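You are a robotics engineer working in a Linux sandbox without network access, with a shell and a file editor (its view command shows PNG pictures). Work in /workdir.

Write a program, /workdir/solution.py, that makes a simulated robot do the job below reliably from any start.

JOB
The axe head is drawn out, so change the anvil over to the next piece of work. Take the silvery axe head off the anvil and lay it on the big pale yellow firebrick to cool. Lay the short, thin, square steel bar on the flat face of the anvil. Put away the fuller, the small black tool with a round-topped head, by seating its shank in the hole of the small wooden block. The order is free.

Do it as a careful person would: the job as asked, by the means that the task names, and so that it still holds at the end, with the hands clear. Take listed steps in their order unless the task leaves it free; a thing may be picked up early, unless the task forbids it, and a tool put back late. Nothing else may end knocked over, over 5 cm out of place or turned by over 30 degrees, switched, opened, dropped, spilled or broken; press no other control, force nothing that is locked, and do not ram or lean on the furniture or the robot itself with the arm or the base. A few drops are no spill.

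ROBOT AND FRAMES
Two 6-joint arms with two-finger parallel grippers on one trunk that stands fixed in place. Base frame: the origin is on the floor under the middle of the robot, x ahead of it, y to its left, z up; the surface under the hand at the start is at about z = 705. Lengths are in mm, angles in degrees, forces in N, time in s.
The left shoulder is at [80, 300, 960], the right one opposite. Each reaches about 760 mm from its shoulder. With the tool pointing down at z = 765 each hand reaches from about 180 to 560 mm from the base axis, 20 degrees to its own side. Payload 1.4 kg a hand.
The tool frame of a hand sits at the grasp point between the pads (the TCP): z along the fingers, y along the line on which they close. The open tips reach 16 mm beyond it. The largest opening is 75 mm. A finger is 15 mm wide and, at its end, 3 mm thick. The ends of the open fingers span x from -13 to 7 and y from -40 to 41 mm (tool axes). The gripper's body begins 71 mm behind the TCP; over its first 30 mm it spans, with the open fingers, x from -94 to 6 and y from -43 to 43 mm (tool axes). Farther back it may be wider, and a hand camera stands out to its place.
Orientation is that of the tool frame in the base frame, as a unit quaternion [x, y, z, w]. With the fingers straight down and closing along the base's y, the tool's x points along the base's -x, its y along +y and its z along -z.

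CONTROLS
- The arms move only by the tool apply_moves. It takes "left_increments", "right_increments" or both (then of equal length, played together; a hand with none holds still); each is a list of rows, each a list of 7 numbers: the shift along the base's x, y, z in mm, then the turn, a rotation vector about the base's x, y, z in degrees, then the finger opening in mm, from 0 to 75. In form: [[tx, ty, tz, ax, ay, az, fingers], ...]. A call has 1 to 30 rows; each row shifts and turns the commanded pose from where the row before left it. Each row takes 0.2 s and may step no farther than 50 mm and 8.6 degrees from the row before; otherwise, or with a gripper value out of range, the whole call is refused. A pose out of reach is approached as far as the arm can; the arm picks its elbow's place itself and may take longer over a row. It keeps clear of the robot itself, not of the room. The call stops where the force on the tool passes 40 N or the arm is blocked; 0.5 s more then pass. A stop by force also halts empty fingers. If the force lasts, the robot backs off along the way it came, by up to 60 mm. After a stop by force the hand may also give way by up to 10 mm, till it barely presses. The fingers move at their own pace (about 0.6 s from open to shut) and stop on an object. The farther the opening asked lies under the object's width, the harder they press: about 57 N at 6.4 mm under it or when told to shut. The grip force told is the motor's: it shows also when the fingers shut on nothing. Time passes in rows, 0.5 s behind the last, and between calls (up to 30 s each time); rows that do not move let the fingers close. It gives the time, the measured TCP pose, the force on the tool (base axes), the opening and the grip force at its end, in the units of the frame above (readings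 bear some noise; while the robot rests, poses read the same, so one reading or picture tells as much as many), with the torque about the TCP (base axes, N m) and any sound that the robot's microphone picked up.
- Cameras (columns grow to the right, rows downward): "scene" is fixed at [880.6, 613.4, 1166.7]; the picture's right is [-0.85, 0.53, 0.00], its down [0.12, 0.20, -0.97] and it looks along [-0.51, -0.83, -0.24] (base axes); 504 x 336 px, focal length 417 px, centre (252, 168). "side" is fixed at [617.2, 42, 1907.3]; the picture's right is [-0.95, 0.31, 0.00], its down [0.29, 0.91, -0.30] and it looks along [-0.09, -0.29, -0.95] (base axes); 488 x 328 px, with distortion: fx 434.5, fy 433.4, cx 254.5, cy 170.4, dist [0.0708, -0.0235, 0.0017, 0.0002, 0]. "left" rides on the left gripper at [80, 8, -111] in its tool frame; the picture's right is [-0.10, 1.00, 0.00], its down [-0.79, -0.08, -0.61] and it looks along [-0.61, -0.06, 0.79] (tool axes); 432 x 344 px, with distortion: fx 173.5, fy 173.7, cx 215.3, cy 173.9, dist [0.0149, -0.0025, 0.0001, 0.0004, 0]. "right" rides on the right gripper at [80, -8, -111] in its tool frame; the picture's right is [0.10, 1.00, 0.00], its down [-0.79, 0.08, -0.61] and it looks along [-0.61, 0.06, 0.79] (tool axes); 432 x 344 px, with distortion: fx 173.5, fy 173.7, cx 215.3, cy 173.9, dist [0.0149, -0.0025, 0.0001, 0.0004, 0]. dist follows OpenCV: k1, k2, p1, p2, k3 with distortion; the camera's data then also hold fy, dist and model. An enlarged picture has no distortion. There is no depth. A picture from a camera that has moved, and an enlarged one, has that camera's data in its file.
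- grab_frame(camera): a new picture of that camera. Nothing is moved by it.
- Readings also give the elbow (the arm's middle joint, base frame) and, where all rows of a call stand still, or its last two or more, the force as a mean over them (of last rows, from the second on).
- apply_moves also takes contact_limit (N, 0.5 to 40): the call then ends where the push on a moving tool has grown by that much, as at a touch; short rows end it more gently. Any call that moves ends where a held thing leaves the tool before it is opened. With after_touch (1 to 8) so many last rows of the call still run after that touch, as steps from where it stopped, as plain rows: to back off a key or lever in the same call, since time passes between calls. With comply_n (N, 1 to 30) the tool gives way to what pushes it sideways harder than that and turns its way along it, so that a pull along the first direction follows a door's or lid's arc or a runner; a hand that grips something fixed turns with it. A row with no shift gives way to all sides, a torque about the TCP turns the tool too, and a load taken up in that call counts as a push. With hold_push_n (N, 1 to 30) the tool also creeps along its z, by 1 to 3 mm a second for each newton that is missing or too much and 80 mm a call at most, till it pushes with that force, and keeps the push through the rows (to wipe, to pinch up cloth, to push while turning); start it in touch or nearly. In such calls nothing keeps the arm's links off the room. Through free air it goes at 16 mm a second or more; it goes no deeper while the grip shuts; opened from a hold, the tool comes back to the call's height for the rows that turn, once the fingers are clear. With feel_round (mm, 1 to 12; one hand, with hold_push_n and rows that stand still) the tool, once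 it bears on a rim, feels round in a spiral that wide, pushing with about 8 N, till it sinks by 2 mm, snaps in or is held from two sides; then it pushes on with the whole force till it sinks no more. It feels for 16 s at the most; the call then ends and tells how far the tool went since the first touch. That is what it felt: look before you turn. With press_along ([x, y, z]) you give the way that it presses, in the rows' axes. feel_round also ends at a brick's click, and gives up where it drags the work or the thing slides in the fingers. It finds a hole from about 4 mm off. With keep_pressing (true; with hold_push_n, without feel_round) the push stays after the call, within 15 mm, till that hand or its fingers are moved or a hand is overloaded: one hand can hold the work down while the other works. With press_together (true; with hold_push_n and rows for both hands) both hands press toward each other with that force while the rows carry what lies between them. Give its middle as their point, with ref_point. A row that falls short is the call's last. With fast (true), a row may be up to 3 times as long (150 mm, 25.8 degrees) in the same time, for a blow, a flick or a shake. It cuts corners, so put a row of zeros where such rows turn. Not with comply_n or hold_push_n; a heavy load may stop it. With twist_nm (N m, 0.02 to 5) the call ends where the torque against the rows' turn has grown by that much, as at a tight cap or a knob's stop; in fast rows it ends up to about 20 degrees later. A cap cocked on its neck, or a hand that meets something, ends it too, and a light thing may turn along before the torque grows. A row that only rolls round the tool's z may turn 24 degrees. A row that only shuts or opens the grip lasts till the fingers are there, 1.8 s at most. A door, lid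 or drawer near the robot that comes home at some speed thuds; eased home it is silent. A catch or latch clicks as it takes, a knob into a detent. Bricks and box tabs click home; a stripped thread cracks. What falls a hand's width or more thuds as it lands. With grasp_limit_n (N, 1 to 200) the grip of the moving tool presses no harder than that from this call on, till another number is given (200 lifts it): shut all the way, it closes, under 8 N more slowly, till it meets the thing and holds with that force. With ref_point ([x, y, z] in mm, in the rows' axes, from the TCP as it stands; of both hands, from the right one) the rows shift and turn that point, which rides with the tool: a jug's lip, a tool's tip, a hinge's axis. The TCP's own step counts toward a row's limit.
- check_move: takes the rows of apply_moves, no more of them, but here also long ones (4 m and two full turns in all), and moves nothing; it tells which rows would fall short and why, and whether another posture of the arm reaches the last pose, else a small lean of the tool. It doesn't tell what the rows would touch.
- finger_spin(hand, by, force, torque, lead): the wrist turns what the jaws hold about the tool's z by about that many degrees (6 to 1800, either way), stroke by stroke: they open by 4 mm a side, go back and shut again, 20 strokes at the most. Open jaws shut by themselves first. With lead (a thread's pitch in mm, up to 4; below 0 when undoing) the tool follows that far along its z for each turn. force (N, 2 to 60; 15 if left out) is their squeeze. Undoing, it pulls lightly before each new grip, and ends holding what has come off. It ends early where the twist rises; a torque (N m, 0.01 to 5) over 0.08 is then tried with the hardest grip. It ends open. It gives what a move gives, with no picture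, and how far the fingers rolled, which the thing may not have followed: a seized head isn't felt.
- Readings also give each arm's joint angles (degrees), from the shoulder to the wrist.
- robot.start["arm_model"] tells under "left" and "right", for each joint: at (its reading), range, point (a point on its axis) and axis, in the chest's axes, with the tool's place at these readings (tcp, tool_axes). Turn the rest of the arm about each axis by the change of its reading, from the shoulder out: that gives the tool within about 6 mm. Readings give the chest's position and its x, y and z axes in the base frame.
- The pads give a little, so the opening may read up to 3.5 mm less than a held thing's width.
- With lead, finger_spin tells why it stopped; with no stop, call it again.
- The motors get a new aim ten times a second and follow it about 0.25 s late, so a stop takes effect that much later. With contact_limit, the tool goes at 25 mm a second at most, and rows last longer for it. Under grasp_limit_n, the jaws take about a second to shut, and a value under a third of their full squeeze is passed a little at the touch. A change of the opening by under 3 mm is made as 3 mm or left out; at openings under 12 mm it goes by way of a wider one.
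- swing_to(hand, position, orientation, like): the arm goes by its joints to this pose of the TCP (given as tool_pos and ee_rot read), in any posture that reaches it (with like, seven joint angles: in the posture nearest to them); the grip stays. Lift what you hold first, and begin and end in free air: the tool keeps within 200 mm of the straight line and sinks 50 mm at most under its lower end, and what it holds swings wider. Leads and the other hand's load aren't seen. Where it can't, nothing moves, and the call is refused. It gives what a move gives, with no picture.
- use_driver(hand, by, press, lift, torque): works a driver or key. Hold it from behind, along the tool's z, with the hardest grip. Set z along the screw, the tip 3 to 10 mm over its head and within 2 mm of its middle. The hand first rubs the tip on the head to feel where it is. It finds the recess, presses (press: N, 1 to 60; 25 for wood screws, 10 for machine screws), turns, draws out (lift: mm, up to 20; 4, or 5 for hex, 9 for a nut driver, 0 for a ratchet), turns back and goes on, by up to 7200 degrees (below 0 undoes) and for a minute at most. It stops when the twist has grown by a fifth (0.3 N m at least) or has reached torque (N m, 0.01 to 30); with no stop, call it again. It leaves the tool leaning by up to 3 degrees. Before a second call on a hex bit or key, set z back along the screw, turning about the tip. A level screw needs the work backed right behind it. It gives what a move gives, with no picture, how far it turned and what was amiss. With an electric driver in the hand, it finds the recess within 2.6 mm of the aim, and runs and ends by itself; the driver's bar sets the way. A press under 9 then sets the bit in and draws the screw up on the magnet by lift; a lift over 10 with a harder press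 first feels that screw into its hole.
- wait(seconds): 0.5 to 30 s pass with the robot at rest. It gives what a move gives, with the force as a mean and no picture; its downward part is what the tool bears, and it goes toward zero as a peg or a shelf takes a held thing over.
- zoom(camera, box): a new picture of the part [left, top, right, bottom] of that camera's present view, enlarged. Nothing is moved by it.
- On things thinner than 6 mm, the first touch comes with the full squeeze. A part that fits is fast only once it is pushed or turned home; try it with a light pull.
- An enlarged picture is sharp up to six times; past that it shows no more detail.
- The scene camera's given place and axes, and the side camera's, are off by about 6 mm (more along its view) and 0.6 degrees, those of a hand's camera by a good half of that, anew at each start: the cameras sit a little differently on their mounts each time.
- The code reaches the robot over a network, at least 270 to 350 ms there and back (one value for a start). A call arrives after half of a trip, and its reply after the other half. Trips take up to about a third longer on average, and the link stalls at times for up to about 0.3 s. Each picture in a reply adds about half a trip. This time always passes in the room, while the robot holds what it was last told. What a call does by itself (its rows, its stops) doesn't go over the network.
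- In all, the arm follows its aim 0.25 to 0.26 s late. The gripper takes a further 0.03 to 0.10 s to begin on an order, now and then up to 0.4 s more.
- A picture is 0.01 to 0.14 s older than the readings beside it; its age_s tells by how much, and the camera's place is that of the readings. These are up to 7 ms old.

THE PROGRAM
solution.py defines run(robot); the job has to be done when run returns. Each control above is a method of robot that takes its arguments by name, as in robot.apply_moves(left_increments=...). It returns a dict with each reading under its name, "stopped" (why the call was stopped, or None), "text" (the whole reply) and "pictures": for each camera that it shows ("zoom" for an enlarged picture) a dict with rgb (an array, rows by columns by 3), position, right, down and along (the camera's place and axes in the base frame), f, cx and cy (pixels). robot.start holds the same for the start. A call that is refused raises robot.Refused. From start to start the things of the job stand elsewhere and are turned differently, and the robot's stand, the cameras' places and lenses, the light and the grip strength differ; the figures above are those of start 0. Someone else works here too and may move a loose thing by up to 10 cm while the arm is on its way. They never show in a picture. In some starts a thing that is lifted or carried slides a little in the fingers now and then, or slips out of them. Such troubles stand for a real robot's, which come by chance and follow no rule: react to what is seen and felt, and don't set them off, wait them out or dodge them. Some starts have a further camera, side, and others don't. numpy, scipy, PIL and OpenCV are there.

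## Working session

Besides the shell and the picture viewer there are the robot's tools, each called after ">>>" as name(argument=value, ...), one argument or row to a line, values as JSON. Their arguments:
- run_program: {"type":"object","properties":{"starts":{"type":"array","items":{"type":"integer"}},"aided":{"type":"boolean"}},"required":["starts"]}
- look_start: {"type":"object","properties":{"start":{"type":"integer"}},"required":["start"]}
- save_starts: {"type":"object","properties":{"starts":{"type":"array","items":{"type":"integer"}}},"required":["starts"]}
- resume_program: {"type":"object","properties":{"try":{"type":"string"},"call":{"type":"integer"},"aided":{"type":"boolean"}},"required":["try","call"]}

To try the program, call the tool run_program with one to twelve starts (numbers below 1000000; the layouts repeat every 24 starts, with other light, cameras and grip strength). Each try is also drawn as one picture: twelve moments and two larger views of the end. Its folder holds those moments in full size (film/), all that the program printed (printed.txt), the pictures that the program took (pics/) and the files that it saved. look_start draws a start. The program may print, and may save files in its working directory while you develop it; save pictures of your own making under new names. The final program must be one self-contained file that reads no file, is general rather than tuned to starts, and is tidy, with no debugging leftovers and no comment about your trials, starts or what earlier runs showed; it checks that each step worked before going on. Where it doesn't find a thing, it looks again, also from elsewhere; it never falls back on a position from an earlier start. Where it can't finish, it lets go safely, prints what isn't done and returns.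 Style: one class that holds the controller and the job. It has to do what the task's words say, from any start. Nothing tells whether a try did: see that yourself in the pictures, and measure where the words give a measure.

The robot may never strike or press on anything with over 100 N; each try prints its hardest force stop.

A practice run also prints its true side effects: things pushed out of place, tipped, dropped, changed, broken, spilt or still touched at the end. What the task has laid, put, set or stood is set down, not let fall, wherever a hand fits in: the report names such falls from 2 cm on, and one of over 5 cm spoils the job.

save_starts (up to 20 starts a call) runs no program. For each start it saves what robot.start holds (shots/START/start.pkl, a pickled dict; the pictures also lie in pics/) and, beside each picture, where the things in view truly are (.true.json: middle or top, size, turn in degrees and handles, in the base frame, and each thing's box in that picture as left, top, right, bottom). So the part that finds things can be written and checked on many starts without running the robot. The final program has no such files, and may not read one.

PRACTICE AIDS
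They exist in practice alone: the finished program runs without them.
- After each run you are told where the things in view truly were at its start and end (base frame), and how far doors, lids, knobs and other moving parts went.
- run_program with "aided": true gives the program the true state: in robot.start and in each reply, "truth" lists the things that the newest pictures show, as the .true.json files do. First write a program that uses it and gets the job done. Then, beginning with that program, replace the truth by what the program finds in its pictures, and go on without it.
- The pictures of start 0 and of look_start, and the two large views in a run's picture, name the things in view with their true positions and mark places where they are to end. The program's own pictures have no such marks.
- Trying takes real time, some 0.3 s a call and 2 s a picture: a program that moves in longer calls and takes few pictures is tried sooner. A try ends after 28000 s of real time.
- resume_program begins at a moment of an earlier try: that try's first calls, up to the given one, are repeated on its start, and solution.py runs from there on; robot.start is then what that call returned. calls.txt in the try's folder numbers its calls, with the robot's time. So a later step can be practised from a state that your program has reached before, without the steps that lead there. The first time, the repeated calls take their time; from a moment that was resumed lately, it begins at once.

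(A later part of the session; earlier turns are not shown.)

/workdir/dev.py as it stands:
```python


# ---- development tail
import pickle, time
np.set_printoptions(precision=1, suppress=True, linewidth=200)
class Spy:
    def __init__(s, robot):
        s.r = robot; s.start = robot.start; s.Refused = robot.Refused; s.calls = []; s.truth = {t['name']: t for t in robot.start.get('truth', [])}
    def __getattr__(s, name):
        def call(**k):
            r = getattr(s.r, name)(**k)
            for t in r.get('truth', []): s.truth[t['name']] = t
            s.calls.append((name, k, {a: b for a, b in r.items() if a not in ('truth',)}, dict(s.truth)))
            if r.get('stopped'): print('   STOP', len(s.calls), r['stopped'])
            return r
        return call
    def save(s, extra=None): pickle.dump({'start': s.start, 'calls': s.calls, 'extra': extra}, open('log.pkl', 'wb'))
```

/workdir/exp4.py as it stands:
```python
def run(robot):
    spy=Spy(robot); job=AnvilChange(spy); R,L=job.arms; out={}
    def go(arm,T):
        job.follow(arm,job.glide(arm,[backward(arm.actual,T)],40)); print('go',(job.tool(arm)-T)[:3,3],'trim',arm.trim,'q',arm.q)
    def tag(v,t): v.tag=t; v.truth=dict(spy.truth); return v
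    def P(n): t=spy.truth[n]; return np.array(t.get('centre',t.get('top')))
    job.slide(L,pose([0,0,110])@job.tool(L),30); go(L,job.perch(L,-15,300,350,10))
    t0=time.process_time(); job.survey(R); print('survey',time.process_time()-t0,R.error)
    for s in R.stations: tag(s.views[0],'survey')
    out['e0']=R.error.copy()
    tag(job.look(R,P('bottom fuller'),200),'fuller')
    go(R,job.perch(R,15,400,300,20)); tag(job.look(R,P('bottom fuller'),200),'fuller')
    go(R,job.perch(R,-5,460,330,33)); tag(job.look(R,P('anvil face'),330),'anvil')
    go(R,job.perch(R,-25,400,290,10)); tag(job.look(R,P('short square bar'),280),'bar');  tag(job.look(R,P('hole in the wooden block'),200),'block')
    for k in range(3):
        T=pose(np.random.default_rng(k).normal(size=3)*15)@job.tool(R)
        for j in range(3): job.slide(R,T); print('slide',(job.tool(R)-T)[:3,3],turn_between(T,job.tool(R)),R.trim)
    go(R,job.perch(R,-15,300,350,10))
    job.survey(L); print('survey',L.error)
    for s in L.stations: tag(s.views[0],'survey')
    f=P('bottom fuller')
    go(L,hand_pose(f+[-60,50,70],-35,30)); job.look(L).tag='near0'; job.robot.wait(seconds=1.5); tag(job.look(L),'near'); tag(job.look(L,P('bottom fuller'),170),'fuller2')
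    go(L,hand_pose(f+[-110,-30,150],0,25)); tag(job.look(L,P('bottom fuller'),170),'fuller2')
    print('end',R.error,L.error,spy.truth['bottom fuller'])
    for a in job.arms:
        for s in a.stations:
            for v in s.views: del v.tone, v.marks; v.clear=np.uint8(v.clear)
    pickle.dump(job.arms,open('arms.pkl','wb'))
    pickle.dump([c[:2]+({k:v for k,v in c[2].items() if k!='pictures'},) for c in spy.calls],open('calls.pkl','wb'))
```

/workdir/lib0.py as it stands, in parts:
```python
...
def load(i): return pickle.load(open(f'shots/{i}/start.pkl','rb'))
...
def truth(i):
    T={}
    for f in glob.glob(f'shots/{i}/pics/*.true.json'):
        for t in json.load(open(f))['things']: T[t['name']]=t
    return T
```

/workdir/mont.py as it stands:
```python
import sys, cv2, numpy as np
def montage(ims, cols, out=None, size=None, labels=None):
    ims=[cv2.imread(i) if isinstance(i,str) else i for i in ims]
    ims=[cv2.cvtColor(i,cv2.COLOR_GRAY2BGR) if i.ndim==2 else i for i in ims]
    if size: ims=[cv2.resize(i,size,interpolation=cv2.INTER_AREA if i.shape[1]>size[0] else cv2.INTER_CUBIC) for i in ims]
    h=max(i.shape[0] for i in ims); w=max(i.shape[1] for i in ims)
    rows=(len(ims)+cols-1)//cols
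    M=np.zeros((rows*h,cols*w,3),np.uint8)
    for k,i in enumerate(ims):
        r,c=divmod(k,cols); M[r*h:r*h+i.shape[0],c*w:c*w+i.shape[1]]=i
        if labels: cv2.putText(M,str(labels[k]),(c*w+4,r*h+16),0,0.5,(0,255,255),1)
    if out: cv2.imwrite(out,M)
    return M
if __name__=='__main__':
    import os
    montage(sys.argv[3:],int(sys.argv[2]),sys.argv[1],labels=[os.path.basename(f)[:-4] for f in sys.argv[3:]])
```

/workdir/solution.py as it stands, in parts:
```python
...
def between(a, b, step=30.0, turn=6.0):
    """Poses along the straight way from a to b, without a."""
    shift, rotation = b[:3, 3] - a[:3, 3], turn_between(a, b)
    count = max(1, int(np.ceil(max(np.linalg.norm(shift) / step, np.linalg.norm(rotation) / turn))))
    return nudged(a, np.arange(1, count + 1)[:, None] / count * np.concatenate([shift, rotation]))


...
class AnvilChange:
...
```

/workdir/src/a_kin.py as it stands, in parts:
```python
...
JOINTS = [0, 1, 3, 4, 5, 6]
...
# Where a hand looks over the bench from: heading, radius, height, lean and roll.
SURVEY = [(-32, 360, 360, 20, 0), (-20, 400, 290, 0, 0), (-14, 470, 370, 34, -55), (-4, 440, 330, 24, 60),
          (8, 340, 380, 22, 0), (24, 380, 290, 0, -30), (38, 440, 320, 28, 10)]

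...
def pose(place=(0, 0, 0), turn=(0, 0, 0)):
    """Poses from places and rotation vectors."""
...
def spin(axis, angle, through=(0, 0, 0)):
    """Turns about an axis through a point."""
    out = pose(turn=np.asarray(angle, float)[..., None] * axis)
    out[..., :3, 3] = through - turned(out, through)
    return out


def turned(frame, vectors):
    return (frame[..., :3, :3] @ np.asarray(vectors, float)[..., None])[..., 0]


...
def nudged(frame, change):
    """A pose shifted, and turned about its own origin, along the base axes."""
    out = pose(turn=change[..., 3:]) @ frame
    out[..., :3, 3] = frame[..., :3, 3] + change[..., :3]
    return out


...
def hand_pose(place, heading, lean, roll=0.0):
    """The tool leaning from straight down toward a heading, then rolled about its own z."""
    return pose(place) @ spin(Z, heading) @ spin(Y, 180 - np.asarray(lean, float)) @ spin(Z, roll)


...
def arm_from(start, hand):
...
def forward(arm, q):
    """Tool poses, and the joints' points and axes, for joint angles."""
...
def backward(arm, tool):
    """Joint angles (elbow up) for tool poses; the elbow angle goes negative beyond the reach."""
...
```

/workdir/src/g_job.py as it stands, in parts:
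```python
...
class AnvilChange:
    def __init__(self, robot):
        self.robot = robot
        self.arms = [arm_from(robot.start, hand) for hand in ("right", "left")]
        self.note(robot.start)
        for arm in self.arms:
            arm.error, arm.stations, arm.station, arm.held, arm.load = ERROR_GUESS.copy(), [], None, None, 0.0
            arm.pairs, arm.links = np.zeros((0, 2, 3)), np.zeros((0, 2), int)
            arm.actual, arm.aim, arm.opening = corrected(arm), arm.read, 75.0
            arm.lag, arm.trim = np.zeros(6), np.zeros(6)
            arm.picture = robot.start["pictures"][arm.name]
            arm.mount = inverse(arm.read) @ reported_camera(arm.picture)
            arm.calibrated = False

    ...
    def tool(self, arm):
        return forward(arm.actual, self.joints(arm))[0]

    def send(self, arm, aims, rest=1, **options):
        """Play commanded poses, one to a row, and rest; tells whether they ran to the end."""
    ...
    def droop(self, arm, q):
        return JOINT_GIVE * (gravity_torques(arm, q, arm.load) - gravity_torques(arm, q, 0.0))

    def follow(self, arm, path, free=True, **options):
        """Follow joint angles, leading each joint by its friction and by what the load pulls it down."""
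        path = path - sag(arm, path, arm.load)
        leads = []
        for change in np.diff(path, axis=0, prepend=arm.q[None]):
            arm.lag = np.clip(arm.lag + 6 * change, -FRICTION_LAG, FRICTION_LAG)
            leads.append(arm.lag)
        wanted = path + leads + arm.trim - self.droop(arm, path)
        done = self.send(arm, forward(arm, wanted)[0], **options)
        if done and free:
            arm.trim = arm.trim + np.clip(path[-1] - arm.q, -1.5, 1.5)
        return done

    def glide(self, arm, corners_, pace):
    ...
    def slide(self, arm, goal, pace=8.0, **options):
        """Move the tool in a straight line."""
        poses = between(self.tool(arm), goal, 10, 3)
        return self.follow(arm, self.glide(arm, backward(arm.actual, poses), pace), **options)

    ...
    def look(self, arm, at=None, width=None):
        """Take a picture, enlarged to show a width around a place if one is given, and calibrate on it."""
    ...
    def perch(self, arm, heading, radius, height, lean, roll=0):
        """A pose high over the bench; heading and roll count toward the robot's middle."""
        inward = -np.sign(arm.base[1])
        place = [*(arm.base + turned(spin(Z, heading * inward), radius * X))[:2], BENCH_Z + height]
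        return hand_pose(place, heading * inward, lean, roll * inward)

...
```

```bash
cd /workdir && python3 - <<'EOF'
import pickle,numpy as np
exec(open('ld.py').read())
C=pickle.load(open('runs/008_start1/calls.pkl','rb'))
st=pickle.load(open('shots/1/start.pkl','rb'))
for hand in('right',):
  arm=arm_from(st,hand); aim=forward(arm,np.array(st[hand+'_joint angles'])[JOINTS])[0]
  for n,k,r in C:
    if n=='apply_moves' and hand+'_increments' in k:
        rows=np.array(k[hand+'_increments'])
        for row in rows: aim=nudged(aim,row[:6])
        q=np.array(r[hand+'_joint angles'])[JOINTS]
        print(len(rows),'aim-read',aim[:3,3]-r[hand+'_tool_pos'],backward(arm,aim)-q,'q',q,r['time_s'],[l for l in r['text'].split('\n') if not l.startswith(('left_','right_','chest','time'))])
EOF
```

```text
12 aim-read [ 0.89 -0.2  -1.39] [-0.    0.63 -0.53  0.3   0.1  -0.  ] q [-0.3 25.1 70.3 83.9 89.6 -0.3] 9.2 ["right joints allow a turn about the tool's z of: [120.0, -120.0]"]
13 aim-read [ 0.03 -1.05  3.86] [-0.19 -0.55 -0.11 -0.35 -0.02  0.24] q [-32.   13.5  68.7  76.6  90.5   0.1] 12.7 ["right joints allow a turn about the tool's z of: [120.0, -120.0]"]
16 aim-read [ 15.25  34.9  -38.34] [  5.42  14.95 -14.86  12.25  -0.38  -0.53] q [-25.2  31.6  52.   85.4  89.6   0.2] 16.0 ['right hand out of reach, approached as far as the arm can: row 9 (row 9: joint 4 at its end (1 is at the shoulder); short by 10.0 mm and 2.0 degrees)', "right joints allow a turn about the tool's z of: [120.0, -120.0]"]
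17 aim-read [ 24.9   31.36 -30.37] [ 8.7   7.4  -4.29  2.08 11.68  0.68] q [-15.8  15.9  66.2  60.5  81.6 -52. ] 20.9 ["right joints allow a turn about the tool's z of: [180.0, -60.0]"]
24 aim-read [ 24.39  29.65 -38.97] [ 1.56  9.88 -5.44  0.88 -7.68 -3.53] q [-7.9 16.2 72.2 67.5 97.3 59.8] 27.2 ["right joints allow a turn about the tool's z of: [50.0, -180.0]"]
17 aim-read [ 21.52  31.42 -30.77] [ 5.72 11.87 -8.18  5.02  1.53 -1.11] q [ 4.   1.  74.3 74.5 88.1  0.3] 32.1 ["right joints allow a turn about the tool's z of: [120.0, -120.0]"]
17 aim-read [ 24.47  29.85 -37.23] [  4.23  18.65 -19.27   9.51   4.08  -1.79] q [ 26.   24.   67.4  83.5  87.8 -26.3] 37.0 ["right joints allow a turn about the tool's z of: [150.0, -90.0]"]
10 aim-read [ 22.52  30.41 -32.08] [  0.94  17.03 -18.58  10.03  -1.53  -3.59] q [40.2 11.9 82.3 53.5 94.4 11.5] 40.5 ["right joints allow a turn about the tool's z of: [110.0, -130.0]"]
11 aim-read [ 25.44  28.5  -36.11] [  3.84  16.53 -15.55   8.76   1.87  -1.93] q [14.4 10.  86.3 56.8 89.2 -4.4] 44.8 ["right joints allow a turn about the tool's z of: [130.0, -110.0]"]
10 aim-read [ 27.7   28.42 -35.96] [  4.83  14.66 -15.89  10.3    3.02  -0.7 ] q [-5.9 15.3 79.2 46.8 89.3 -4.4] 48.4 ["right joints allow a turn about the tool's z of: [120.0, -110.0]"]
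11 aim-read [ 23.13  27.41 -37.26] [  5.46  13.62 -12.62   9.25   1.5    0.49] q [-26.3  26.1  67.7  71.9  91.   -6.5] 52.1 ["right joints allow a turn about the tool's z of: [130.0, -110.0]"]
8 aim-read [ 23.92  27.52 -37.11] [  5.43  14.03 -13.44   9.76   1.35   0.1 ] q [-26.4  26.9  64.5  74.2  91.   -6.6] 55.9 ["right joints allow a turn about the tool's z of: [130.0, -110.0]"]
4 aim-read [ 24.49  28.   -36.67] [  5.59  14.14 -13.86   9.96   1.38   0.07] q [-26.6  27.2  64.1  74.5  90.8  -6.6] 57.6 ["right joints allow a turn about the tool's z of: [130.0, -110.0]"]
3 aim-read [ 24.74  29.3  -36.62] [  5.86  13.94 -13.58   9.77   1.85   0.24] q [-26.3  27.5  63.4  74.9  90.8  -6.8] 59.1 ["right joints allow a turn about the tool's z of: [130.0, -110.0]"]
6 aim-read [ 25.09  30.9  -34.33] [  5.77  14.13 -14.31  10.07   1.29   1.08] q [-24.3  27.5  62.7  75.9  91.7  -5.1] 61.1 ["right joints allow a turn about the tool's z of: [120.0, -110.0]"]
4 aim-read [ 25.29  29.85 -37.09] [  5.38  14.21 -14.05   9.67   0.57   0.55] q [-24.4  27.6  61.7  76.6  91.1  -4.4] 62.8 ["right joints allow a turn about the tool's z of: [120.0, -110.0]"]
3 aim-read [ 24.48  29.56 -39.14] [  5.53  14.2  -13.49   9.37   1.07   0.27] q [-24.5  27.7  63.   75.7  90.9  -5.3] 64.3 ["right joints allow a turn about the tool's z of: [130.0, -110.0]"]
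5 aim-read [ 26.54  27.3  -37.47] [  5.24  14.34 -14.43   9.45   0.87  -0.26] q [-25.1  28.8  61.9  74.8  90.7  -5.6] 66.1 ["right joints allow a turn about the tool's z of: [130.0, -110.0]"]
3 aim-read [ 21.98  27.83 -38.52] [  5.31  14.19 -13.58   9.8    1.28   0.02] q [-25.4  29.1  63.3  75.   90.7  -6.4] 67.6 ["right joints allow a turn about the tool's z of: [130.0, -110.0]"]
3 aim-read [ 24.61  28.78 -30.38] [  5.53  13.32 -14.43   9.81   1.48   0.55] q [-25.2  28.9  61.8  74.4  90.9  -6. ] 69.1 ["right joints allow a turn about the tool's z of: [130.0, -110.0]"]
12 aim-read [ 21.22  31.51 -33.65] [ 7.05  9.88 -3.88  3.54  1.18  1.42] q [-16.9   8.5  71.5  87.1  89.1  -5.2] 72.4 ["right joints allow a turn about the tool's z of: [130.0, -120.0]"]
```

```bash
cd /workdir && python3 - <<'EOF'
s=open('src/g_job.py').read()
s=s.replace('''        wanted = path + leads + arm.trim - self.droop(arm, path)
        done = self.send(arm, forward(arm, wanted)[0], **options)
        if done and free:
            arm.trim = arm.trim + np.clip(path[-1] - arm.q, -1.5, 1.5)
        return done
''','''        done = self.send(arm, forward(arm, path + leads - self.droop(arm, path))[0], **options)
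        if done and free:
            arm.aim = forward(arm, arm.q + arm.lag - self.droop(arm, arm.q))[0]
        return done
''')
s=s.replace("arm.lag, arm.trim = np.zeros(6), np.zeros(6)","arm.lag = np.zeros(6)")
open('src/g_job.py','w').write(s)
s=open('src/a_kin.py').read()
s=s.replace("(-20, 400, 290, 0, 0)","(-20, 350, 290, 4, 0)").replace("(24, 380, 290, 0, -30)","(24, 350, 290, 5, -30)")
open('src/a_kin.py','w').write(s)
s=open('exp4.py').read()
s=s.replace("print('go',(job.tool(arm)-T)[:3,3],'trim',arm.trim,'q',arm.q)","")
i=s.index("    for k in range(3):"); j=s.index("    go(R,job.perch(R,-15,300")
s=s[:i]+'''    T0=hand_pose(P('hole in the wooden block')+[-10,10,140],-40,30); go(R,T0); tag(job.look(R,P('hole in the wooden block'),200),'block');  tag(job.look(R,P('short square bar'),280),'bar')
    for k in range(8):
        T=pose(np.random.default_rng(k).normal(size=3)*[15,3][k%2])@T0 if k%2==0 else pose(np.random.default_rng(k).normal(size=3)*2)@T; e=[]
        for j in range(3): job.slide(R,T); e.append(np.linalg.norm((job.tool(R)-T)[:3,3]))
        print(np.round(e,1),end=' ')
    job.slide(R,pose([0,0,120])@job.tool(R),30)
'''+s[j:]
s=s.replace("print('end',R.error,L.error,spy.truth['bottom fuller'])","").replace("; print('survey',time.process_time()-t0,R.error)","").replace("; print('survey',L.error)","")
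s=s.replace("    f=P('bottom fuller')\n","""    f=P('bottom fuller')
    go(L,job.perch(L,-15,300,350,10)); go(R,job.perch(R,15,400,300,20)); go(R,hand_pose(f+[-45,-20,45],10,38)); job.robot.wait(seconds=1.5); tag(job.look(R),'near'); tag(job.look(R,P('bottom fuller'),170),'fuller2')
    go(R,hand_pose(f+[-110,-30,150],30,25)); tag(job.look(R,P('bottom fuller'),170),'fuller2');  go(R,job.perch(R,15,400,300,20)); go(R,job.perch(R,-15,300,350,10))
    f=P('bottom fuller'); go(L,job.perch(L,25,400,300,20))
""").replace("job.look(L).tag='near0'; job.robot.wait(seconds=1.5); ","")
open('exp4.py','w').write(s)
exec(open('ld.py').read())
st=pickle.load(open('shots/1/start.pkl','rb')); arm=arm_from(st,'right'); print(arm.limits.T)
for h,r,z,l,ro in SURVEY: print(backward(arm,hand_pose([*(arm.base+turned(spin(Z,h),r*X))[:2],705+z],h,l,ro)))
EOF
cat src/[a-g]_*.py dev.py exp4.py > solution.py && python3 -c "import solution" && echo ok
```

```text
[[-148.  -88.    2.  -88.    2. -118.]
 [ 173.  118.  175.   88.  178.  118.]]
[-31.99  13.87  69.13  76.99  90.     0.01]
[-19.99  24.04  71.4   80.56  90.     0.01]
[ -8.81  22.36  61.94  61.81  92.89 -50.7 ]
[-9.55 22.04 68.28 65.78 87.75 54.93]
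[ 8.01  8.86 70.74 78.4  90.    0.01]
[ 27.38  21.67  74.76  78.57  90.29 -26.63]
[36.91 21.99 69.74 60.27 89.49  9.04]
ok
```

>>> run_program(
  starts=[1,2,6,13,14,15,16,17],
  aided=true,
)

```text
start 1: the program ran to its end; ended at 187 s after 89 calls; force stops 0; side effects: none; picture: runs/009_start1/film.png
truly, at the start (base frame, mm): axe head forging middle [712.0, -335.0, 926.0], turned -169.0 degrees; yellow firebrick middle [495.0, -141.0, 737.0], turned -135.0 degrees; short square bar middle [580.0, -453.0, 711.0], turned -45.0 degrees; anvil face top [682.0, -331.0, 920.0], turned -79.0 degrees; bottom fuller middle [537.0, 85.0, 740.0], turned -90.0 degrees; hole in the wooden block top [460.0, -389.0, 714.0], turned -135.0 degrees; lid middle [385.0, -470.0, 781.0], turned -135.0 degrees; borax tub middle [385.0, -470.0, 744.0], turned -135.0 degrees; cross-pein hammer middle [665.0, 396.0, 721.0], turned -135.0 degrees; oil tin lid middle [477.0, -598.0, 910.0], turned -135.0 degrees; quench oil tin middle [477.0, -598.0, 800.0], turned -135.0 degrees; ball-pein hammer middle [154.0, -115.0, 717.0], turned -135.0 degrees; forge door middle [166.0, -661.0, 887.0], turned to 0.0 degrees (shut 0.0, open 100.0)
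truly, at the end (base frame, mm): axe head forging middle [712.0, -335.0, 926.0], turned -169.0 degrees; yellow firebrick middle [495.0, -141.0, 737.0], turned -135.0 degrees; short square bar middle [580.0, -453.0, 711.0], turned -45.0 degrees; anvil face top [682.0, -331.0, 920.0], turned -79.0 degrees; bottom fuller middle [537.0, 85.0, 740.0], turned -90.0 degrees; hole in the wooden block top [460.0, -389.0, 714.0], turned -135.0 degrees; lid middle [385.0, -470.0, 781.0], turned -135.0 degrees; oil tin lid middle [477.0, -598.0, 910.0], turned -135.0 degrees; cross-pein hammer middle [665.0, 396.0, 721.0], turned -135.0 degrees; borax tub middle [385.0, -470.0, 744.0], turned -135.0 degrees; quench oil tin middle [477.0, -598.0, 800.0], turned -135.0 degrees; forge door middle [166.0, -661.0, 887.0], turned to 0.0 degrees (shut 0.0, open 100.0)
truly, parts that move: forge door turns from 0 (shut) to 100 (open) degrees: 0 at the start, 0 to 0 on the way, 0 at the end; vice jaw slides from 0 (shut) to 80 (open) mm: 0 at the start, 0 to 0 on the way, 0 at the end
[ 4.5  7.6 13. ] [10.5  6.7  6.2] [5.3 3.3 4. ] [8.2 7.7 8.7] [3.6 3.7 5.8] [2.1 3.5 4.5] [ 4.2  6.8 10.6] [11.9  6.5  3. ]

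start 2: the program ran to its end; ended at 181 s after 85 calls; force stops 0; side effects: none; picture: runs/009_start2/film.png
truly, at the start (base frame, mm): axe head forging middle [712.0, -406.0, 926.0], turned -169.0 degrees; yellow firebrick middle [495.0, -212.0, 737.0], turned -135.0 degrees; short square bar middle [580.0, -523.0, 711.0], turned -45.0 degrees; anvil face top [682.0, -401.0, 920.0], turned -79.0 degrees; bottom fuller middle [537.0, 14.0, 740.0], turned -90.0 degrees; hole in the wooden block top [460.0, -460.0, 714.0], turned -135.0 degrees; forge door middle [166.0, -732.0, 887.0], turned to 0.0 degrees (shut 0.0, open 100.0); lid middle [385.0, -541.0, 781.0], turned -135.0 degrees; cross-pein hammer middle [665.0, 326.0, 721.0], turned -135.0 degrees; borax tub middle [385.0, -541.0, 744.0], turned -135.0 degrees; beeswax tin middle [-99.0, -495.0, 716.0], turned -135.0 degrees; ball-pein hammer middle [154.0, -186.0, 717.0], turned -135.0 degrees; oil tin lid middle [477.0, -668.0, 910.0], turned -135.0 degrees; quench oil tin middle [477.0, -668.0, 800.0], turned -135.0 degrees; wax brush middle [-172.0, -557.0, 711.0], turned -50.0 degrees
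truly, at the end (base frame, mm): axe head forging middle [712.0, -406.0, 926.0], turned -169.0 degrees; yellow firebrick middle [495.0, -212.0, 737.0], turned -135.0 degrees; short square bar middle [580.0, -523.0, 711.0], turned -45.0 degrees; anvil face top [682.0, -401.0, 920.0], turned -79.0 degrees; bottom fuller middle [538.0, 91.0, 729.0], turned 90.0 degrees; hole in the wooden block top [460.0, -460.0, 714.0], turned -135.0 degrees; cross-pein hammer middle [665.0, 326.0, 721.0], turned -135.0 degrees; lid middle [385.0, -541.0, 781.0], turned -135.0 degrees; oil tin lid middle [477.0, -668.0, 910.0], turned -135.0 degrees; borax tub middle [385.0, -541.0, 744.0], turned -135.0 degrees; quench oil tin middle [477.0, -668.0, 800.0], turned -135.0 degrees; forge door middle [166.0, -732.0, 887.0], turned to 0.0 degrees (shut 0.0, open 100.0); ball-pein hammer middle [154.0, -186.0, 717.0], turned -135.0 degrees
truly, parts that move: forge door turns from 0 (shut) to 100 (open) degrees: 0 at the start, 0 to 0 on the way, 0 at the end; vice screw bar turns from 0 (shut) to 200 (open) degrees: 0 at the start, 0 to 0 on the way, 0 at the end; vice jaw slides from 0 (shut) to 80 (open) mm: 0 at the start, 0 to 0 on the way, 0 at the end; calliper leg turns from 0 (shut) to 60 (open) degrees: 0 at the start, 0 to 0 on the way, 0 at the end
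[5.7 4.8 4.6] [5.1 4.4 2.4] [5.3 7.6 4.3] [4.1 4.1 4.4] [ 4.3  7.7 11.1] [10.7  5.7  8.3] [14.5 11.6  8.3] [9.2 8.6 9.9]

start 6: the program ran to its end; ended at 189 s after 92 calls; force stops 0; side effects: none; picture: runs/009_start6/film.png
truly, at the start (base frame, mm): axe head forging middle [712.0, -335.0, 926.0], turned -169.0 degrees; yellow firebrick middle [495.0, -141.0, 737.0], turned -135.0 degrees; short square bar middle [580.0, -453.0, 711.0], turned -45.0 degrees; anvil face top [682.0, -331.0, 920.0], turned -79.0 degrees; bottom fuller middle [537.0, 85.0, 740.0], turned -90.0 degrees; hole in the wooden block top [460.0, -389.0, 714.0], turned -135.0 degrees; lid middle [385.0, -470.0, 781.0], turned -135.0 degrees; borax tub middle [385.0, -470.0, 744.0], turned -135.0 degrees; cross-pein hammer middle [665.0, 396.0, 721.0], turned -135.0 degrees; oil tin lid middle [477.0, -598.0, 910.0], turned -135.0 degrees; quench oil tin middle [477.0, -598.0, 800.0], turned -135.0 degrees; ball-pein hammer middle [154.0, -115.0, 717.0], turned -135.0 degrees
truly, at the end (base frame, mm): axe head forging middle [712.0, -335.0, 926.0], turned -169.0 degrees; yellow firebrick middle [495.0, -141.0, 737.0], turned -135.0 degrees; short square bar middle [580.0, -453.0, 711.0], turned -45.0 degrees; anvil face top [682.0, -331.0, 920.0], turned -79.0 degrees; bottom fuller middle [537.0, 85.0, 740.0], turned -90.0 degrees; hole in the wooden block top [460.0, -389.0, 714.0], turned -135.0 degrees; lid middle [385.0, -470.0, 781.0], turned -135.0 degrees; oil tin lid middle [477.0, -598.0, 910.0], turned -135.0 degrees; borax tub middle [385.0, -470.0, 744.0], turned -135.0 degrees; cross-pein hammer middle [665.0, 396.0, 721.0], turned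 -135.0 degrees; quench oil tin middle [477.0, -598.0, 800.0], turned -135.0 degrees; forge door middle [166.0, -661.0, 887.0], turned to 0.0 degrees (shut 0.0, open 100.0)
truly, parts that move: forge door turns from 0 (shut) to 100 (open) degrees: 0 at the start, 0 to 0 on the way, 0 at the end
[6.1 5.6 7.4] [7.8 5.3 3.5] [4.1 1.3 2.9] [5.  5.1 5.5] [3.6 6.7 7.9] [9.2 5.1 3.2] [ 2.6  3.8 10.5] [5.6 4.8 7.1]

start 13: the program ran to its end; ended at 184 s after 85 calls; force stops 0; side effects: none; picture: runs/009_start13/film.png
truly, at the start (base frame, mm): axe head forging middle [712.0, -335.0, 926.0], turned -169.0 degrees; yellow firebrick middle [495.0, -141.0, 737.0], turned -135.0 degrees; short square bar middle [580.0, -453.0, 711.0], turned -45.0 degrees; anvil face top [682.0, -331.0, 920.0], turned -79.0 degrees; bottom fuller middle [537.0, 85.0, 740.0], turned -90.0 degrees; hole in the wooden block top [460.0, -389.0, 714.0], turned -135.0 degrees; lid middle [385.0, -470.0, 781.0], turned -135.0 degrees; borax tub middle [385.0, -470.0, 744.0], turned -135.0 degrees; cross-pein hammer middle [665.0, 396.0, 721.0], turned -135.0 degrees; oil tin lid middle [477.0, -598.0, 910.0], turned -135.0 degrees; quench oil tin middle [477.0, -598.0, 800.0], turned -135.0 degrees; ball-pein hammer middle [154.0, -115.0, 717.0], turned -135.0 degrees; forge door middle [166.0, -661.0, 887.0], turned to 0.0 degrees (shut 0.0, open 100.0)
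truly, at the end (base frame, mm): axe head forging middle [712.0, -335.0, 926.0], turned -169.0 degrees; yellow firebrick middle [495.0, -141.0, 737.0], turned -135.0 degrees; short square bar middle [580.0, -453.0, 711.0], turned -45.0 degrees; anvil face top [682.0, -331.0, 920.0], turned -79.0 degrees; bottom fuller middle [537.0, 85.0, 740.0], turned -90.0 degrees; hole in the wooden block top [460.0, -389.0, 714.0], turned -135.0 degrees; lid middle [385.0, -470.0, 781.0], turned -135.0 degrees; oil tin lid middle [477.0, -598.0, 910.0], turned -135.0 degrees; cross-pein hammer middle [665.0, 396.0, 721.0], turned -135.0 degrees; borax tub middle [385.0, -470.0, 744.0], turned -135.0 degrees; quench oil tin middle [477.0, -598.0, 800.0], turned -135.0 degrees; forge door middle [166.0, -661.0, 887.0], turned to 0.0 degrees (shut 0.0, open 100.0)
truly, parts that move: forge door turns from 0 (shut) to 100 (open) degrees: 0 at the start, 0 to 0 on the way, 0 at the end
[6.5 7.8 7.4] [4.6 5.  5.5] [4.5 2.3 2.2] [1.5 4.3 4.8] [6.3 8.7 9.2] [12.2 11.3  9.2] [2.9 4.9 5.3] [6.  4.1 1.9]

start 14: the program ran to its end; ended at 178 s after 85 calls; force stops 0; side effects: none; picture: runs/009_start14/film.png
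truly, at the start (base frame, mm): axe head forging middle [748.0, -370.0, 926.0], turned -169.0 degrees; yellow firebrick middle [530.0, -177.0, 737.0], turned -135.0 degrees; short square bar middle [615.0, -488.0, 711.0], turned -45.0 degrees; anvil face top [717.0, -366.0, 920.0], turned -79.0 degrees; bottom fuller middle [573.0, 49.0, 740.0], turned -90.0 degrees; hole in the wooden block top [495.0, -424.0, 714.0], turned -135.0 degrees; lid middle [421.0, -506.0, 781.0], turned -135.0 degrees; borax tub middle [421.0, -506.0, 744.0], turned -135.0 degrees; cross-pein hammer middle [700.0, 361.0, 721.0], turned -135.0 degrees; ball-pein hammer middle [189.0, -150.0, 717.0], turned -135.0 degrees; oil tin lid middle [513.0, -633.0, 910.0], turned -135.0 degrees; quench oil tin middle [513.0, -633.0, 800.0], turned -135.0 degrees; forge door middle [202.0, -696.0, 887.0], turned to 0.0 degrees (shut 0.0, open 100.0)
truly, at the end (base frame, mm): axe head forging middle [748.0, -370.0, 926.0], turned -169.0 degrees; yellow firebrick middle [530.0, -177.0, 737.0], turned -135.0 degrees; short square bar middle [615.0, -488.0, 711.0], turned -45.0 degrees; anvil face top [717.0, -366.0, 920.0], turned -79.0 degrees; bottom fuller middle [573.0, 49.0, 740.0], turned -90.0 degrees; hole in the wooden block top [495.0, -424.0, 714.0], turned -135.0 degrees; lid middle [421.0, -506.0, 781.0], turned -135.0 degrees; cross-pein hammer middle [700.0, 361.0, 721.0], turned -135.0 degrees; oil tin lid middle [513.0, -633.0, 910.0], turned -135.0 degrees; borax tub middle [421.0, -506.0, 744.0], turned -135.0 degrees; forge door middle [202.0, -696.0, 887.0], turned to 0.0 degrees (shut 0.0, open 100.0); quench oil tin middle [513.0, -633.0, 800.0], turned -135.0 degrees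; ball-pein hammer middle [189.0, -150.0, 717.0], turned -135.0 degrees
truly, parts that move: forge door turns from 0 (shut) to 100 (open) degrees: 0 at the start, 0 to 0 on the way, 0 at the end
[5.5 5.8 5.7] [6.2 7.1 5.9] [5.1 7.2 5.5] [5.9 4.4 6.7] [10.6 12.6  9.8] [7.4 7.  7.8] [11.1  8.5  4.3] [5.9 8.1 9.7]

start 15: the program ran to its end; ended at 190 s after 91 calls; force stops 0; side effects: none; picture: runs/009_start15/film.png
truly, at the start (base frame, mm): axe head forging middle [712.0, -335.0, 926.0], turned -169.0 degrees; yellow firebrick middle [495.0, -141.0, 737.0], turned -135.0 degrees; short square bar middle [580.0, -453.0, 711.0], turned -45.0 degrees; anvil face top [682.0, -331.0, 920.0], turned -79.0 degrees; bottom fuller middle [537.0, 85.0, 740.0], turned -90.0 degrees; hole in the wooden block top [460.0, -389.0, 714.0], turned -135.0 degrees; lid middle [385.0, -470.0, 781.0], turned -135.0 degrees; borax tub middle [385.0, -470.0, 744.0], turned -135.0 degrees; cross-pein hammer middle [665.0, 396.0, 721.0], turned -135.0 degrees; oil tin lid middle [477.0, -598.0, 910.0], turned -135.0 degrees; quench oil tin middle [477.0, -598.0, 800.0], turned -135.0 degrees; ball-pein hammer middle [154.0, -115.0, 717.0], turned -135.0 degrees; forge door middle [166.0, -661.0, 887.0], turned to 0.0 degrees (shut 0.0, open 100.0)
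truly, at the end (base frame, mm): axe head forging middle [712.0, -335.0, 926.0], turned -169.0 degrees; yellow firebrick middle [495.0, -141.0, 737.0], turned -135.0 degrees; short square bar middle [580.0, -453.0, 711.0], turned -45.0 degrees; anvil face top [682.0, -331.0, 920.0], turned -79.0 degrees; bottom fuller middle [537.0, 85.0, 740.0], turned -90.0 degrees; hole in the wooden block top [460.0, -389.0, 714.0], turned -135.0 degrees; lid middle [385.0, -470.0, 781.0], turned -135.0 degrees; oil tin lid middle [477.0, -598.0, 910.0], turned -135.0 degrees; cross-pein hammer middle [665.0, 396.0, 721.0], turned -135.0 degrees; borax tub middle [385.0, -470.0, 744.0], turned -135.0 degrees; quench oil tin middle [477.0, -598.0, 800.0], turned -135.0 degrees; forge door middle [166.0, -661.0, 887.0], turned to 0.0 degrees (shut 0.0, open 100.0)
truly, parts that move: forge door turns from 0 (shut) to 100 (open) degrees: 0 at the start, 0 to 0 on the way, 0 at the end; vice jaw slides from 0 (shut) to 80 (open) mm: 0 at the start, 0 to 0 on the way, 0 at the end
[ 6.5 14.8 14.5] [8.8 5.2 4.6] [4.  3.5 1. ] [ 4.6  5.6 10.4] [9.1 8.2 5.8] [8.7 8.8 6.7] [2.8 7.1 5.6] [4.8 4.  4.9]

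start 16: the program ran to its end; ended at 179 s after 89 calls; force stops 0; side effects: none; picture: runs/009_start16/film.png
truly, at the start (base frame, mm): axe head forging middle [712.0, -335.0, 926.0], turned -169.0 degrees; yellow firebrick middle [495.0, -141.0, 737.0], turned -135.0 degrees; short square bar middle [580.0, -453.0, 711.0], turned -45.0 degrees; anvil face top [682.0, -331.0, 920.0], turned -79.0 degrees; bottom fuller middle [537.0, 85.0, 740.0], turned -90.0 degrees; hole in the wooden block top [460.0, -389.0, 714.0], turned -135.0 degrees; lid middle [385.0, -470.0, 781.0], turned -135.0 degrees; borax tub middle [385.0, -470.0, 744.0], turned -135.0 degrees; cross-pein hammer middle [665.0, 396.0, 721.0], turned -135.0 degrees; oil tin lid middle [477.0, -598.0, 910.0], turned -135.0 degrees; quench oil tin middle [477.0, -598.0, 800.0], turned -135.0 degrees; ball-pein hammer middle [154.0, -115.0, 717.0], turned -135.0 degrees; forge door middle [166.0, -661.0, 887.0], turned to 0.0 degrees (shut 0.0, open 100.0)
truly, at the end (base frame, mm): axe head forging middle [712.0, -335.0, 926.0], turned -169.0 degrees; yellow firebrick middle [495.0, -141.0, 737.0], turned -135.0 degrees; short square bar middle [580.0, -453.0, 711.0], turned -45.0 degrees; anvil face top [682.0, -331.0, 920.0], turned -79.0 degrees; bottom fuller middle [537.0, 85.0, 740.0], turned -90.0 degrees; hole in the wooden block top [460.0, -389.0, 714.0], turned -135.0 degrees; lid middle [385.0, -470.0, 781.0], turned -135.0 degrees; oil tin lid middle [477.0, -598.0, 910.0], turned -135.0 degrees; cross-pein hammer middle [665.0, 396.0, 721.0], turned -135.0 degrees; borax tub middle [385.0, -470.0, 744.0], turned -135.0 degrees; quench oil tin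 middle [477.0, -598.0, 800.0], turned -135.0 degrees; forge door middle [166.0, -661.0, 887.0], turned to 0.0 degrees (shut 0.0, open 100.0)
truly, parts that move: forge door turns from 0 (shut) to 100 (open) degrees: 0 at the start, 0 to 0 on the way, 0 at the end
[6.3 8.5 6.5] [9.  6.7 2.4] [2.6 1.5 6.4] [1.6 2.  2.3] [4.5 5.4 5.3] [6.1 2.  7. ] [5.8 2.  2.7] [5.4 4.5 5.1]

start 17: the program ran to its end; ended at 181 s after 85 calls; force stops 0; side effects: none; picture: runs/009_start17/film.png
truly, at the start (base frame, mm): axe head forging middle [712.0, -335.0, 926.0], turned -169.0 degrees; yellow firebrick middle [495.0, -141.0, 737.0], turned -135.0 degrees; short square bar middle [580.0, -453.0, 711.0], turned -45.0 degrees; anvil face top [682.0, -331.0, 920.0], turned -79.0 degrees; bottom fuller middle [537.0, 85.0, 740.0], turned -90.0 degrees; hole in the wooden block top [460.0, -389.0, 714.0], turned -135.0 degrees; lid middle [385.0, -470.0, 781.0], turned -135.0 degrees; borax tub middle [385.0, -470.0, 744.0], turned -135.0 degrees; cross-pein hammer middle [665.0, 396.0, 721.0], turned -135.0 degrees; oil tin lid middle [477.0, -598.0, 910.0], turned -135.0 degrees; quench oil tin middle [477.0, -598.0, 800.0], turned -135.0 degrees; ball-pein hammer middle [154.0, -115.0, 717.0], turned -135.0 degrees; forge door middle [166.0, -661.0, 887.0], turned to 0.0 degrees (shut 0.0, open 100.0)
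truly, at the end (base frame, mm): axe head forging middle [712.0, -335.0, 926.0], turned -169.0 degrees; yellow firebrick middle [495.0, -141.0, 737.0], turned -135.0 degrees; short square bar middle [580.0, -453.0, 711.0], turned -45.0 degrees; anvil face top [682.0, -331.0, 920.0], turned -79.0 degrees; bottom fuller middle [537.0, 85.0, 740.0], turned -90.0 degrees; hole in the wooden block top [460.0, -389.0, 714.0], turned -135.0 degrees; lid middle [385.0, -470.0, 781.0], turned -135.0 degrees; oil tin lid middle [477.0, -598.0, 910.0], turned -135.0 degrees; cross-pein hammer middle [665.0, 396.0, 721.0], turned -135.0 degrees; borax tub middle [385.0, -470.0, 744.0], turned -135.0 degrees; quench oil tin middle [477.0, -598.0, 800.0], turned -135.0 degrees; forge door middle [166.0, -661.0, 887.0], turned to 0.0 degrees (shut 0.0, open 100.0)
truly, parts that move: forge door turns from 0 (shut) to 100 (open) degrees: 0 at the start, 0 to 0 on the way, 0 at the end
[4.9 8.8 8.8] [7.3 8.7 6.4] [ 6.8 13.   8.6] [ 7.3  9.8 11.4] [7.8 7.  6.5] [4.3 3.8 3.9] [2.3 3.2 3.8] [6.1 3.9 5.2]
```

```bash
cd /workdir && cat > f1.py <<'EOF'
exec(open('ld.py').read())
def seq(run,hand='right'):
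  C=pickle.load(open(f'runs/{run}/calls.pkl','rb')); st=pickle.load(open(f'shots/{run.split("start")[1]}/start.pkl','rb'))
  arm=arm_from(st,hand); q=np.array(st[hand+'_joint angles'])[JOINTS]; aim=forward(arm,q)[0]; out=[]
  for n,k,r in C:
    if n=='apply_moves' and hand+'_increments' in k:
        rows=np.array(k[hand+'_increments']); A=[]
        for row in rows: aim=nudged(aim,row[:6]); A.append(aim)
        q1=np.array(r[hand+'_joint angles'])[JOINTS]
        out.append(Record(q0=q,q=q1,A=backward(arm,np.array(A)),short='out of reach' in r['text'],t=r['time_s'],wait=False)); q=q1
    elif n=='wait':
        q1=np.array(r[hand+'_joint angles'])[JOINTS]; out.append(Record(q0=q,q=q1,A=out[-1].A[-1:],short=False,t=r['time_s'],wait=True)); q=q1
  return arm,out
if __name__=='__main__':
  arm,S=seq(sys.argv[1]); np.set_printoptions(precision=1,formatter={'float':lambda x:'%5.1f'%x})
  for s in S: print(len(s.A),'W' if s.wait else ' ','dq',s.q-s.q0,'lag',s.A[-1]-s.q,'q',s.q,s.short or '')
EOF
python3 f1.py 009_start1
```

```text
12   dq [  0.0  -1.5 -23.0  24.5  -0.1   0.0] lag [ -0.0   0.5  -0.4   0.3   0.1  -0.0] q [ -0.3  25.2  70.2  83.9  89.6  -0.3] 
13   dq [-31.7 -11.5  -1.6  -7.2   0.8   0.1] lag [ -0.3  -0.8  -0.1  -0.4   0.1   0.5] q [-32.0  13.7  68.6  76.7  90.4  -0.2] 
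8   dq [ 11.9  10.7   4.0   3.8  -1.1   0.6] lag [  0.3   0.8   0.2   0.3   0.0   0.1] q [-20.1  24.4  72.6  80.5  89.3   0.4] 
15   dq [ 11.1  -2.3 -11.0 -19.6   3.3 -51.8] lag [  0.1  -0.6  -0.6  -0.4   0.2  -0.2] q [ -9.0  22.1  61.6  60.9  92.6 -51.4] 
25   dq [ -0.8  -0.7   8.3   3.6  -5.3 106.2] lag [ -0.1  -0.6   0.4   0.3  -0.3   0.5] q [ -9.8  21.4  69.9  64.5  87.3  54.8] 
17   dq [ 17.7 -12.3   0.9  13.5   2.9 -55.1] lag [  0.2  -0.7   0.3   0.4  -0.0  -0.1] q [  7.9   9.1  70.8  78.0  90.2  -0.3] 
11   dq [ 19.3  13.3   3.4   1.3  -0.1 -26.1] lag [  0.3   0.4   0.5   0.1   0.1  -0.4] q [ 27.2  22.4  74.2  79.3  90.1 -26.4] 
9   dq [ 10.0  -0.8  -5.1 -20.2  -0.4  35.5] lag [  0.2  -0.7  -0.2  -0.3  -0.1   0.4] q [ 37.2  21.6  69.1  59.1  89.7   9.1] 
10   dq [-21.3  -5.0  12.1   0.7   1.1 -12.5] lag [ -0.2  -0.6  -0.1   0.3   0.0   0.1] q [ 15.9  16.6  81.2  59.8  90.8  -3.4] 
10   dq [-20.7   2.5  -8.7  -9.2  -1.6  -0.4] lag [ -0.1   0.4  -0.2  -0.6  -0.1   0.3] q [ -4.8  19.1  72.5  50.6  89.2  -3.8] 
11   dq [-20.8   7.6  -5.5  21.7   0.8  -0.5] lag [ -0.2   0.5  -0.2   0.4   0.1   0.0] q [-25.6  26.7  67.0  72.3  90.0  -4.3] 
20   dq [ 17.4 -10.7  51.4 -56.1  14.6  29.0] lag [  0.4  -0.7   0.6  -0.6   0.4   0.5] q [ -8.2  16.0 118.4  16.2 104.6  24.7] 
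6   dq [ -0.1  -0.4  -2.7   1.7   0.4  -0.4] lag [ -0.0  -0.7  -0.7   0.6   0.3  -0.2] q [ -8.3  15.6 115.7  17.9 105.0  24.3] 
3   dq [  0.0   0.1   1.2   0.5  -0.1  -0.3] lag [ -0.0  -0.4   0.1   0.5  -0.1   0.1] q [ -8.3  15.7 116.9  18.4 104.9  24.0] 
4   dq [  0.1  -0.1  -2.3  -0.4   0.2   0.7] lag [ -0.1  -0.5  -0.1   0.1  -0.2   0.3] q [ -8.2  15.6 114.6  18.0 105.1  24.7] 
4   dq [  0.4   0.1   2.5   0.6  -0.1  -0.4] lag [  0.1   0.1   0.2   0.6  -0.4  -0.1] q [ -7.8  15.7 117.1  18.6 105.0  24.3] 
4   dq [ -0.4   0.0  -2.4   0.5  -0.1   0.3] lag [ -0.1  -0.0  -0.3  -0.2   0.0   0.5] q [ -8.2  15.7 114.7  19.1 104.9  24.6] 
4   dq [  0.3   0.0   2.2  -1.2   0.3   0.1] lag [  0.1  -0.1   0.1  -0.1   0.2  -0.1] q [ -7.9  15.7 116.9  17.9 105.2  24.7] 
7   dq [ -1.4   2.8   0.3  -2.7  -1.0  -1.3] lag [ -0.2   0.4   0.4  -0.7  -0.2  -0.3] q [ -9.3  18.5 117.2  15.2 104.2  23.4] 
4   dq [  0.2  -1.1   0.2  -0.9   0.4  -0.3] lag [  0.1  -0.9   0.4  -0.4   0.5  -0.0] q [ -9.1  17.4 117.4  14.3 104.6  23.1] 
3   dq [ -0.2   0.5   0.4   0.3   0.0   0.4] lag [ -0.2   0.5   0.0   0.4  -0.2   0.5] q [ -9.3  17.9 117.8  14.6 104.6  23.5] 
5   dq [ -0.6   0.8  -2.9   0.5  -0.4  -0.8] lag [ -0.3   0.4  -0.4   0.3  -0.4  -0.1] q [ -9.9  18.7 114.9  15.1 104.2  22.7] 
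4   dq [ -0.2  -0.2   2.4  -0.6  -0.3   0.0] lag [ -0.1  -0.7   0.0  -0.1  -0.1   0.2] q [-10.1  18.5 117.3  14.5 103.9  22.7] 
4   dq [  0.3  -0.2  -2.3   0.9   0.7   0.2] lag [  0.1  -0.3  -0.5   0.2   0.2   0.2] q [ -9.8  18.3 115.0  15.4 104.6  22.9] 
14   dq [  1.0  -6.6   2.9   4.9   0.2   0.7] lag [  0.2  -0.8   0.2   1.0   0.2   0.7] q [ -8.8  11.7 117.9  20.3 104.8  23.6] 
4   dq [  0.2   0.0  -1.4   1.2  -0.3   0.5] lag [  0.1   0.2  -0.8   0.5   0.1   0.5] q [ -8.6  11.7 116.5  21.5 104.5  24.1] 
3   dq [ -0.3   0.6   1.0  -0.7   0.4  -0.3] lag [ -0.1   0.6   0.3  -0.1   0.3  -0.1] q [ -8.9  12.3 117.5  20.8 104.9  23.8] 
4   dq [ -0.3  -1.0   0.0  -0.2  -0.7  -0.3] lag [ -0.1  -0.7  -0.1  -0.0  -0.1  -0.1] q [ -9.2  11.3 117.5  20.6 104.2  23.5] 
3   dq [  0.0   0.7  -0.1   0.5   0.8  -0.3] lag [  0.0   0.5  -0.4   0.3   0.1   0.1] q [ -9.2  12.0 117.4  21.1 105.0  23.2] 
3   dq [  0.1  -0.7  -0.1  -0.6  -1.0   0.7] lag [  0.0  -0.7  -0.1  -0.2  -0.1   0.3] q [ -9.1  11.3 117.3  20.5 104.0  23.9] 
26   dq [  5.6  12.6  -0.4 -10.6   3.1   4.6] lag [  0.3   0.6  -0.7   0.1   0.6   0.7] q [ -3.5  23.9 116.9   9.9 107.1  28.5] 
3   dq [  0.1  -0.2   1.1   0.8   0.0   0.6] lag [  0.3  -1.0   0.4   0.4   0.1   0.4] q [ -3.4  23.7 118.0  10.7 107.1  29.1] 
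3   dq [  0.0  -0.3  -1.6  -0.7   0.0  -0.4] lag [  0.0  -0.7  -0.2  -0.2  -0.3  -0.1] q [ -3.4  23.4 116.4  10.0 107.1  28.7] 
4   dq [  0.1   0.7   2.3   0.0  -0.3   0.3] lag [  0.2   0.6   0.1   0.5  -0.1   0.5] q [ -3.3  24.1 118.7  10.0 106.8  29.0] 
4   dq [  0.0  -0.6  -2.1   0.7   0.8  -0.1] lag [ -0.1  -0.7  -0.7   0.0   0.2   0.0] q [ -3.3  23.5 116.6  10.7 107.6  28.9] 
4   dq [ -0.2   0.2   1.7  -1.6  -0.8   0.0] lag [ -0.1   0.7   0.1   0.2  -0.3   0.2] q [ -3.5  23.7 118.3   9.1 106.8  28.9] 
12   dq [  0.0 -10.8 -16.3  26.7  -0.3   0.0] lag [ -0.1  -0.7  -0.5   0.6  -0.0   0.2] q [ -3.5  12.9 102.0  35.8 106.5  28.9] 
14   dq [-11.7  -7.8 -21.0  43.9 -16.2 -33.0] lag [ -0.1  -0.4  -0.6   0.6  -0.6  -0.3] q [-15.2   5.1  81.0  79.7  90.3  -4.1] 
1 W dq [ -0.1   0.0  -0.2   0.0  -0.1   0.0] lag [ -0.0  -0.4  -0.4   0.6  -0.5  -0.3] q [-15.3   5.1  80.8  79.7  90.2  -4.1] 
1 W dq [  0.0   0.0   0.0   0.0   0.0   0.0] lag [ -0.0  -0.4  -0.4   0.6  -0.5  -0.3] q [-15.3   5.1  80.8  79.7  90.2  -4.1] 
14   dq [ 31.1  12.2  -2.0 -19.7  -0.8   1.3] lag [  0.4   0.8  -0.4   0.1   0.0   0.1] q [ 15.8  17.3  78.8  60.0  89.4  -2.8] 
20   dq [ 29.6  36.4  -3.2 -45.2  21.3  28.1] lag [  0.3   0.9  -0.6  -0.3   0.2   0.5] q [ 45.4  53.7  75.6  14.8 110.7  25.3] 
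1 W dq [  0.0   0.0   0.0   0.0   0.0   0.0] lag [  0.3   0.9  -0.6  -0.3   0.2   0.5] q [ 45.4  53.7  75.6  14.8 110.7  25.3] 
10   dq [  1.1 -13.0  -5.0  25.7 -14.2 -14.2] lag [  0.2  -0.8  -0.6   0.7  -0.5  -0.3] q [ 46.5  40.7  70.6  40.5  96.5  11.1] 
16   dq [-30.8 -24.3   9.9  19.4  -6.7 -14.8] lag [ -0.1  -0.6   0.2   0.7  -0.2   0.2] q [ 15.7  16.4  80.5  59.9  89.8  -3.7] 
13   dq [-30.8 -10.6  -1.1  20.5  -0.1  -0.4] lag [ -0.2  -0.6  -0.0   0.5  -0.2   0.2] q [-15.1   5.8  79.4  80.4  89.7  -4.1] 
```

```bash
cd /workdir && cat > exp5.py <<'EOF'
def run(robot):
    spy=Spy(robot); job=AnvilChange(spy); R,L=job.arms; rng=np.random.default_rng(0); D=np.array([.22,.65,.5,.45,.35,.38]); log=[]
    def to(q,n): job.send(R,forward(R,np.linspace(backward(R,R.aim),q,n+1)[1:])[0])
    job.send(R,between(R.aim,pose([0,0,120])@R.aim))
    for T0 in (hand_pose([450,-400,880],-40,30),hand_pose([520,-20,900],10,40)):
        q0=backward(R,T0); to(backward(R,hand_pose([420,-300,1020],0,20)),14); to(q0,16)
        for name in ('plain','ramp','d1','d2','d2s','d2l','d3'):
            E=[];P=[]
            for k in range(5):
                q=q0+rng.normal(size=6)*1.2; qa=R.q
                if name=='plain': to(q,5)
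                elif name=='ramp': to(q+D*np.clip((q-qa)*5,-1,1),12)
                else:
                    to(q,4)
                    per,n,sg,a0={'d1':(1,20,[1,1,-1,1,1,1],2.5),'d2':(2,12,[1,1,-1,1,1,1],1.5),'d2s':(2,12,[1]*6,1.5),'d2l':(2,12,[1,1,-1,1,1,1],2.0),'d3':(3,9,[1,1,-1,1,1,1],1.5)}[name]
                    A=np.repeat(np.linspace(a0,.3,n)*(-1)**np.arange(n),per)
                    job.send(R,forward(R,q+np.r_[A,0][:,None]*D*sg)[0])
                E.append(R.q-q); P.append(np.linalg.norm((R.read-forward(R,q)[0])[:3,3]))
            print(name,'mean',np.round(np.mean(E,0),2).tolist(),'sd',np.round(np.std(E,0),2).tolist(),np.round(P,1))
EOF
cat src/[a-g]_*.py dev.py exp5.py > solution.py && python3 -c "import solution" && echo ok
```

```text
ok
```

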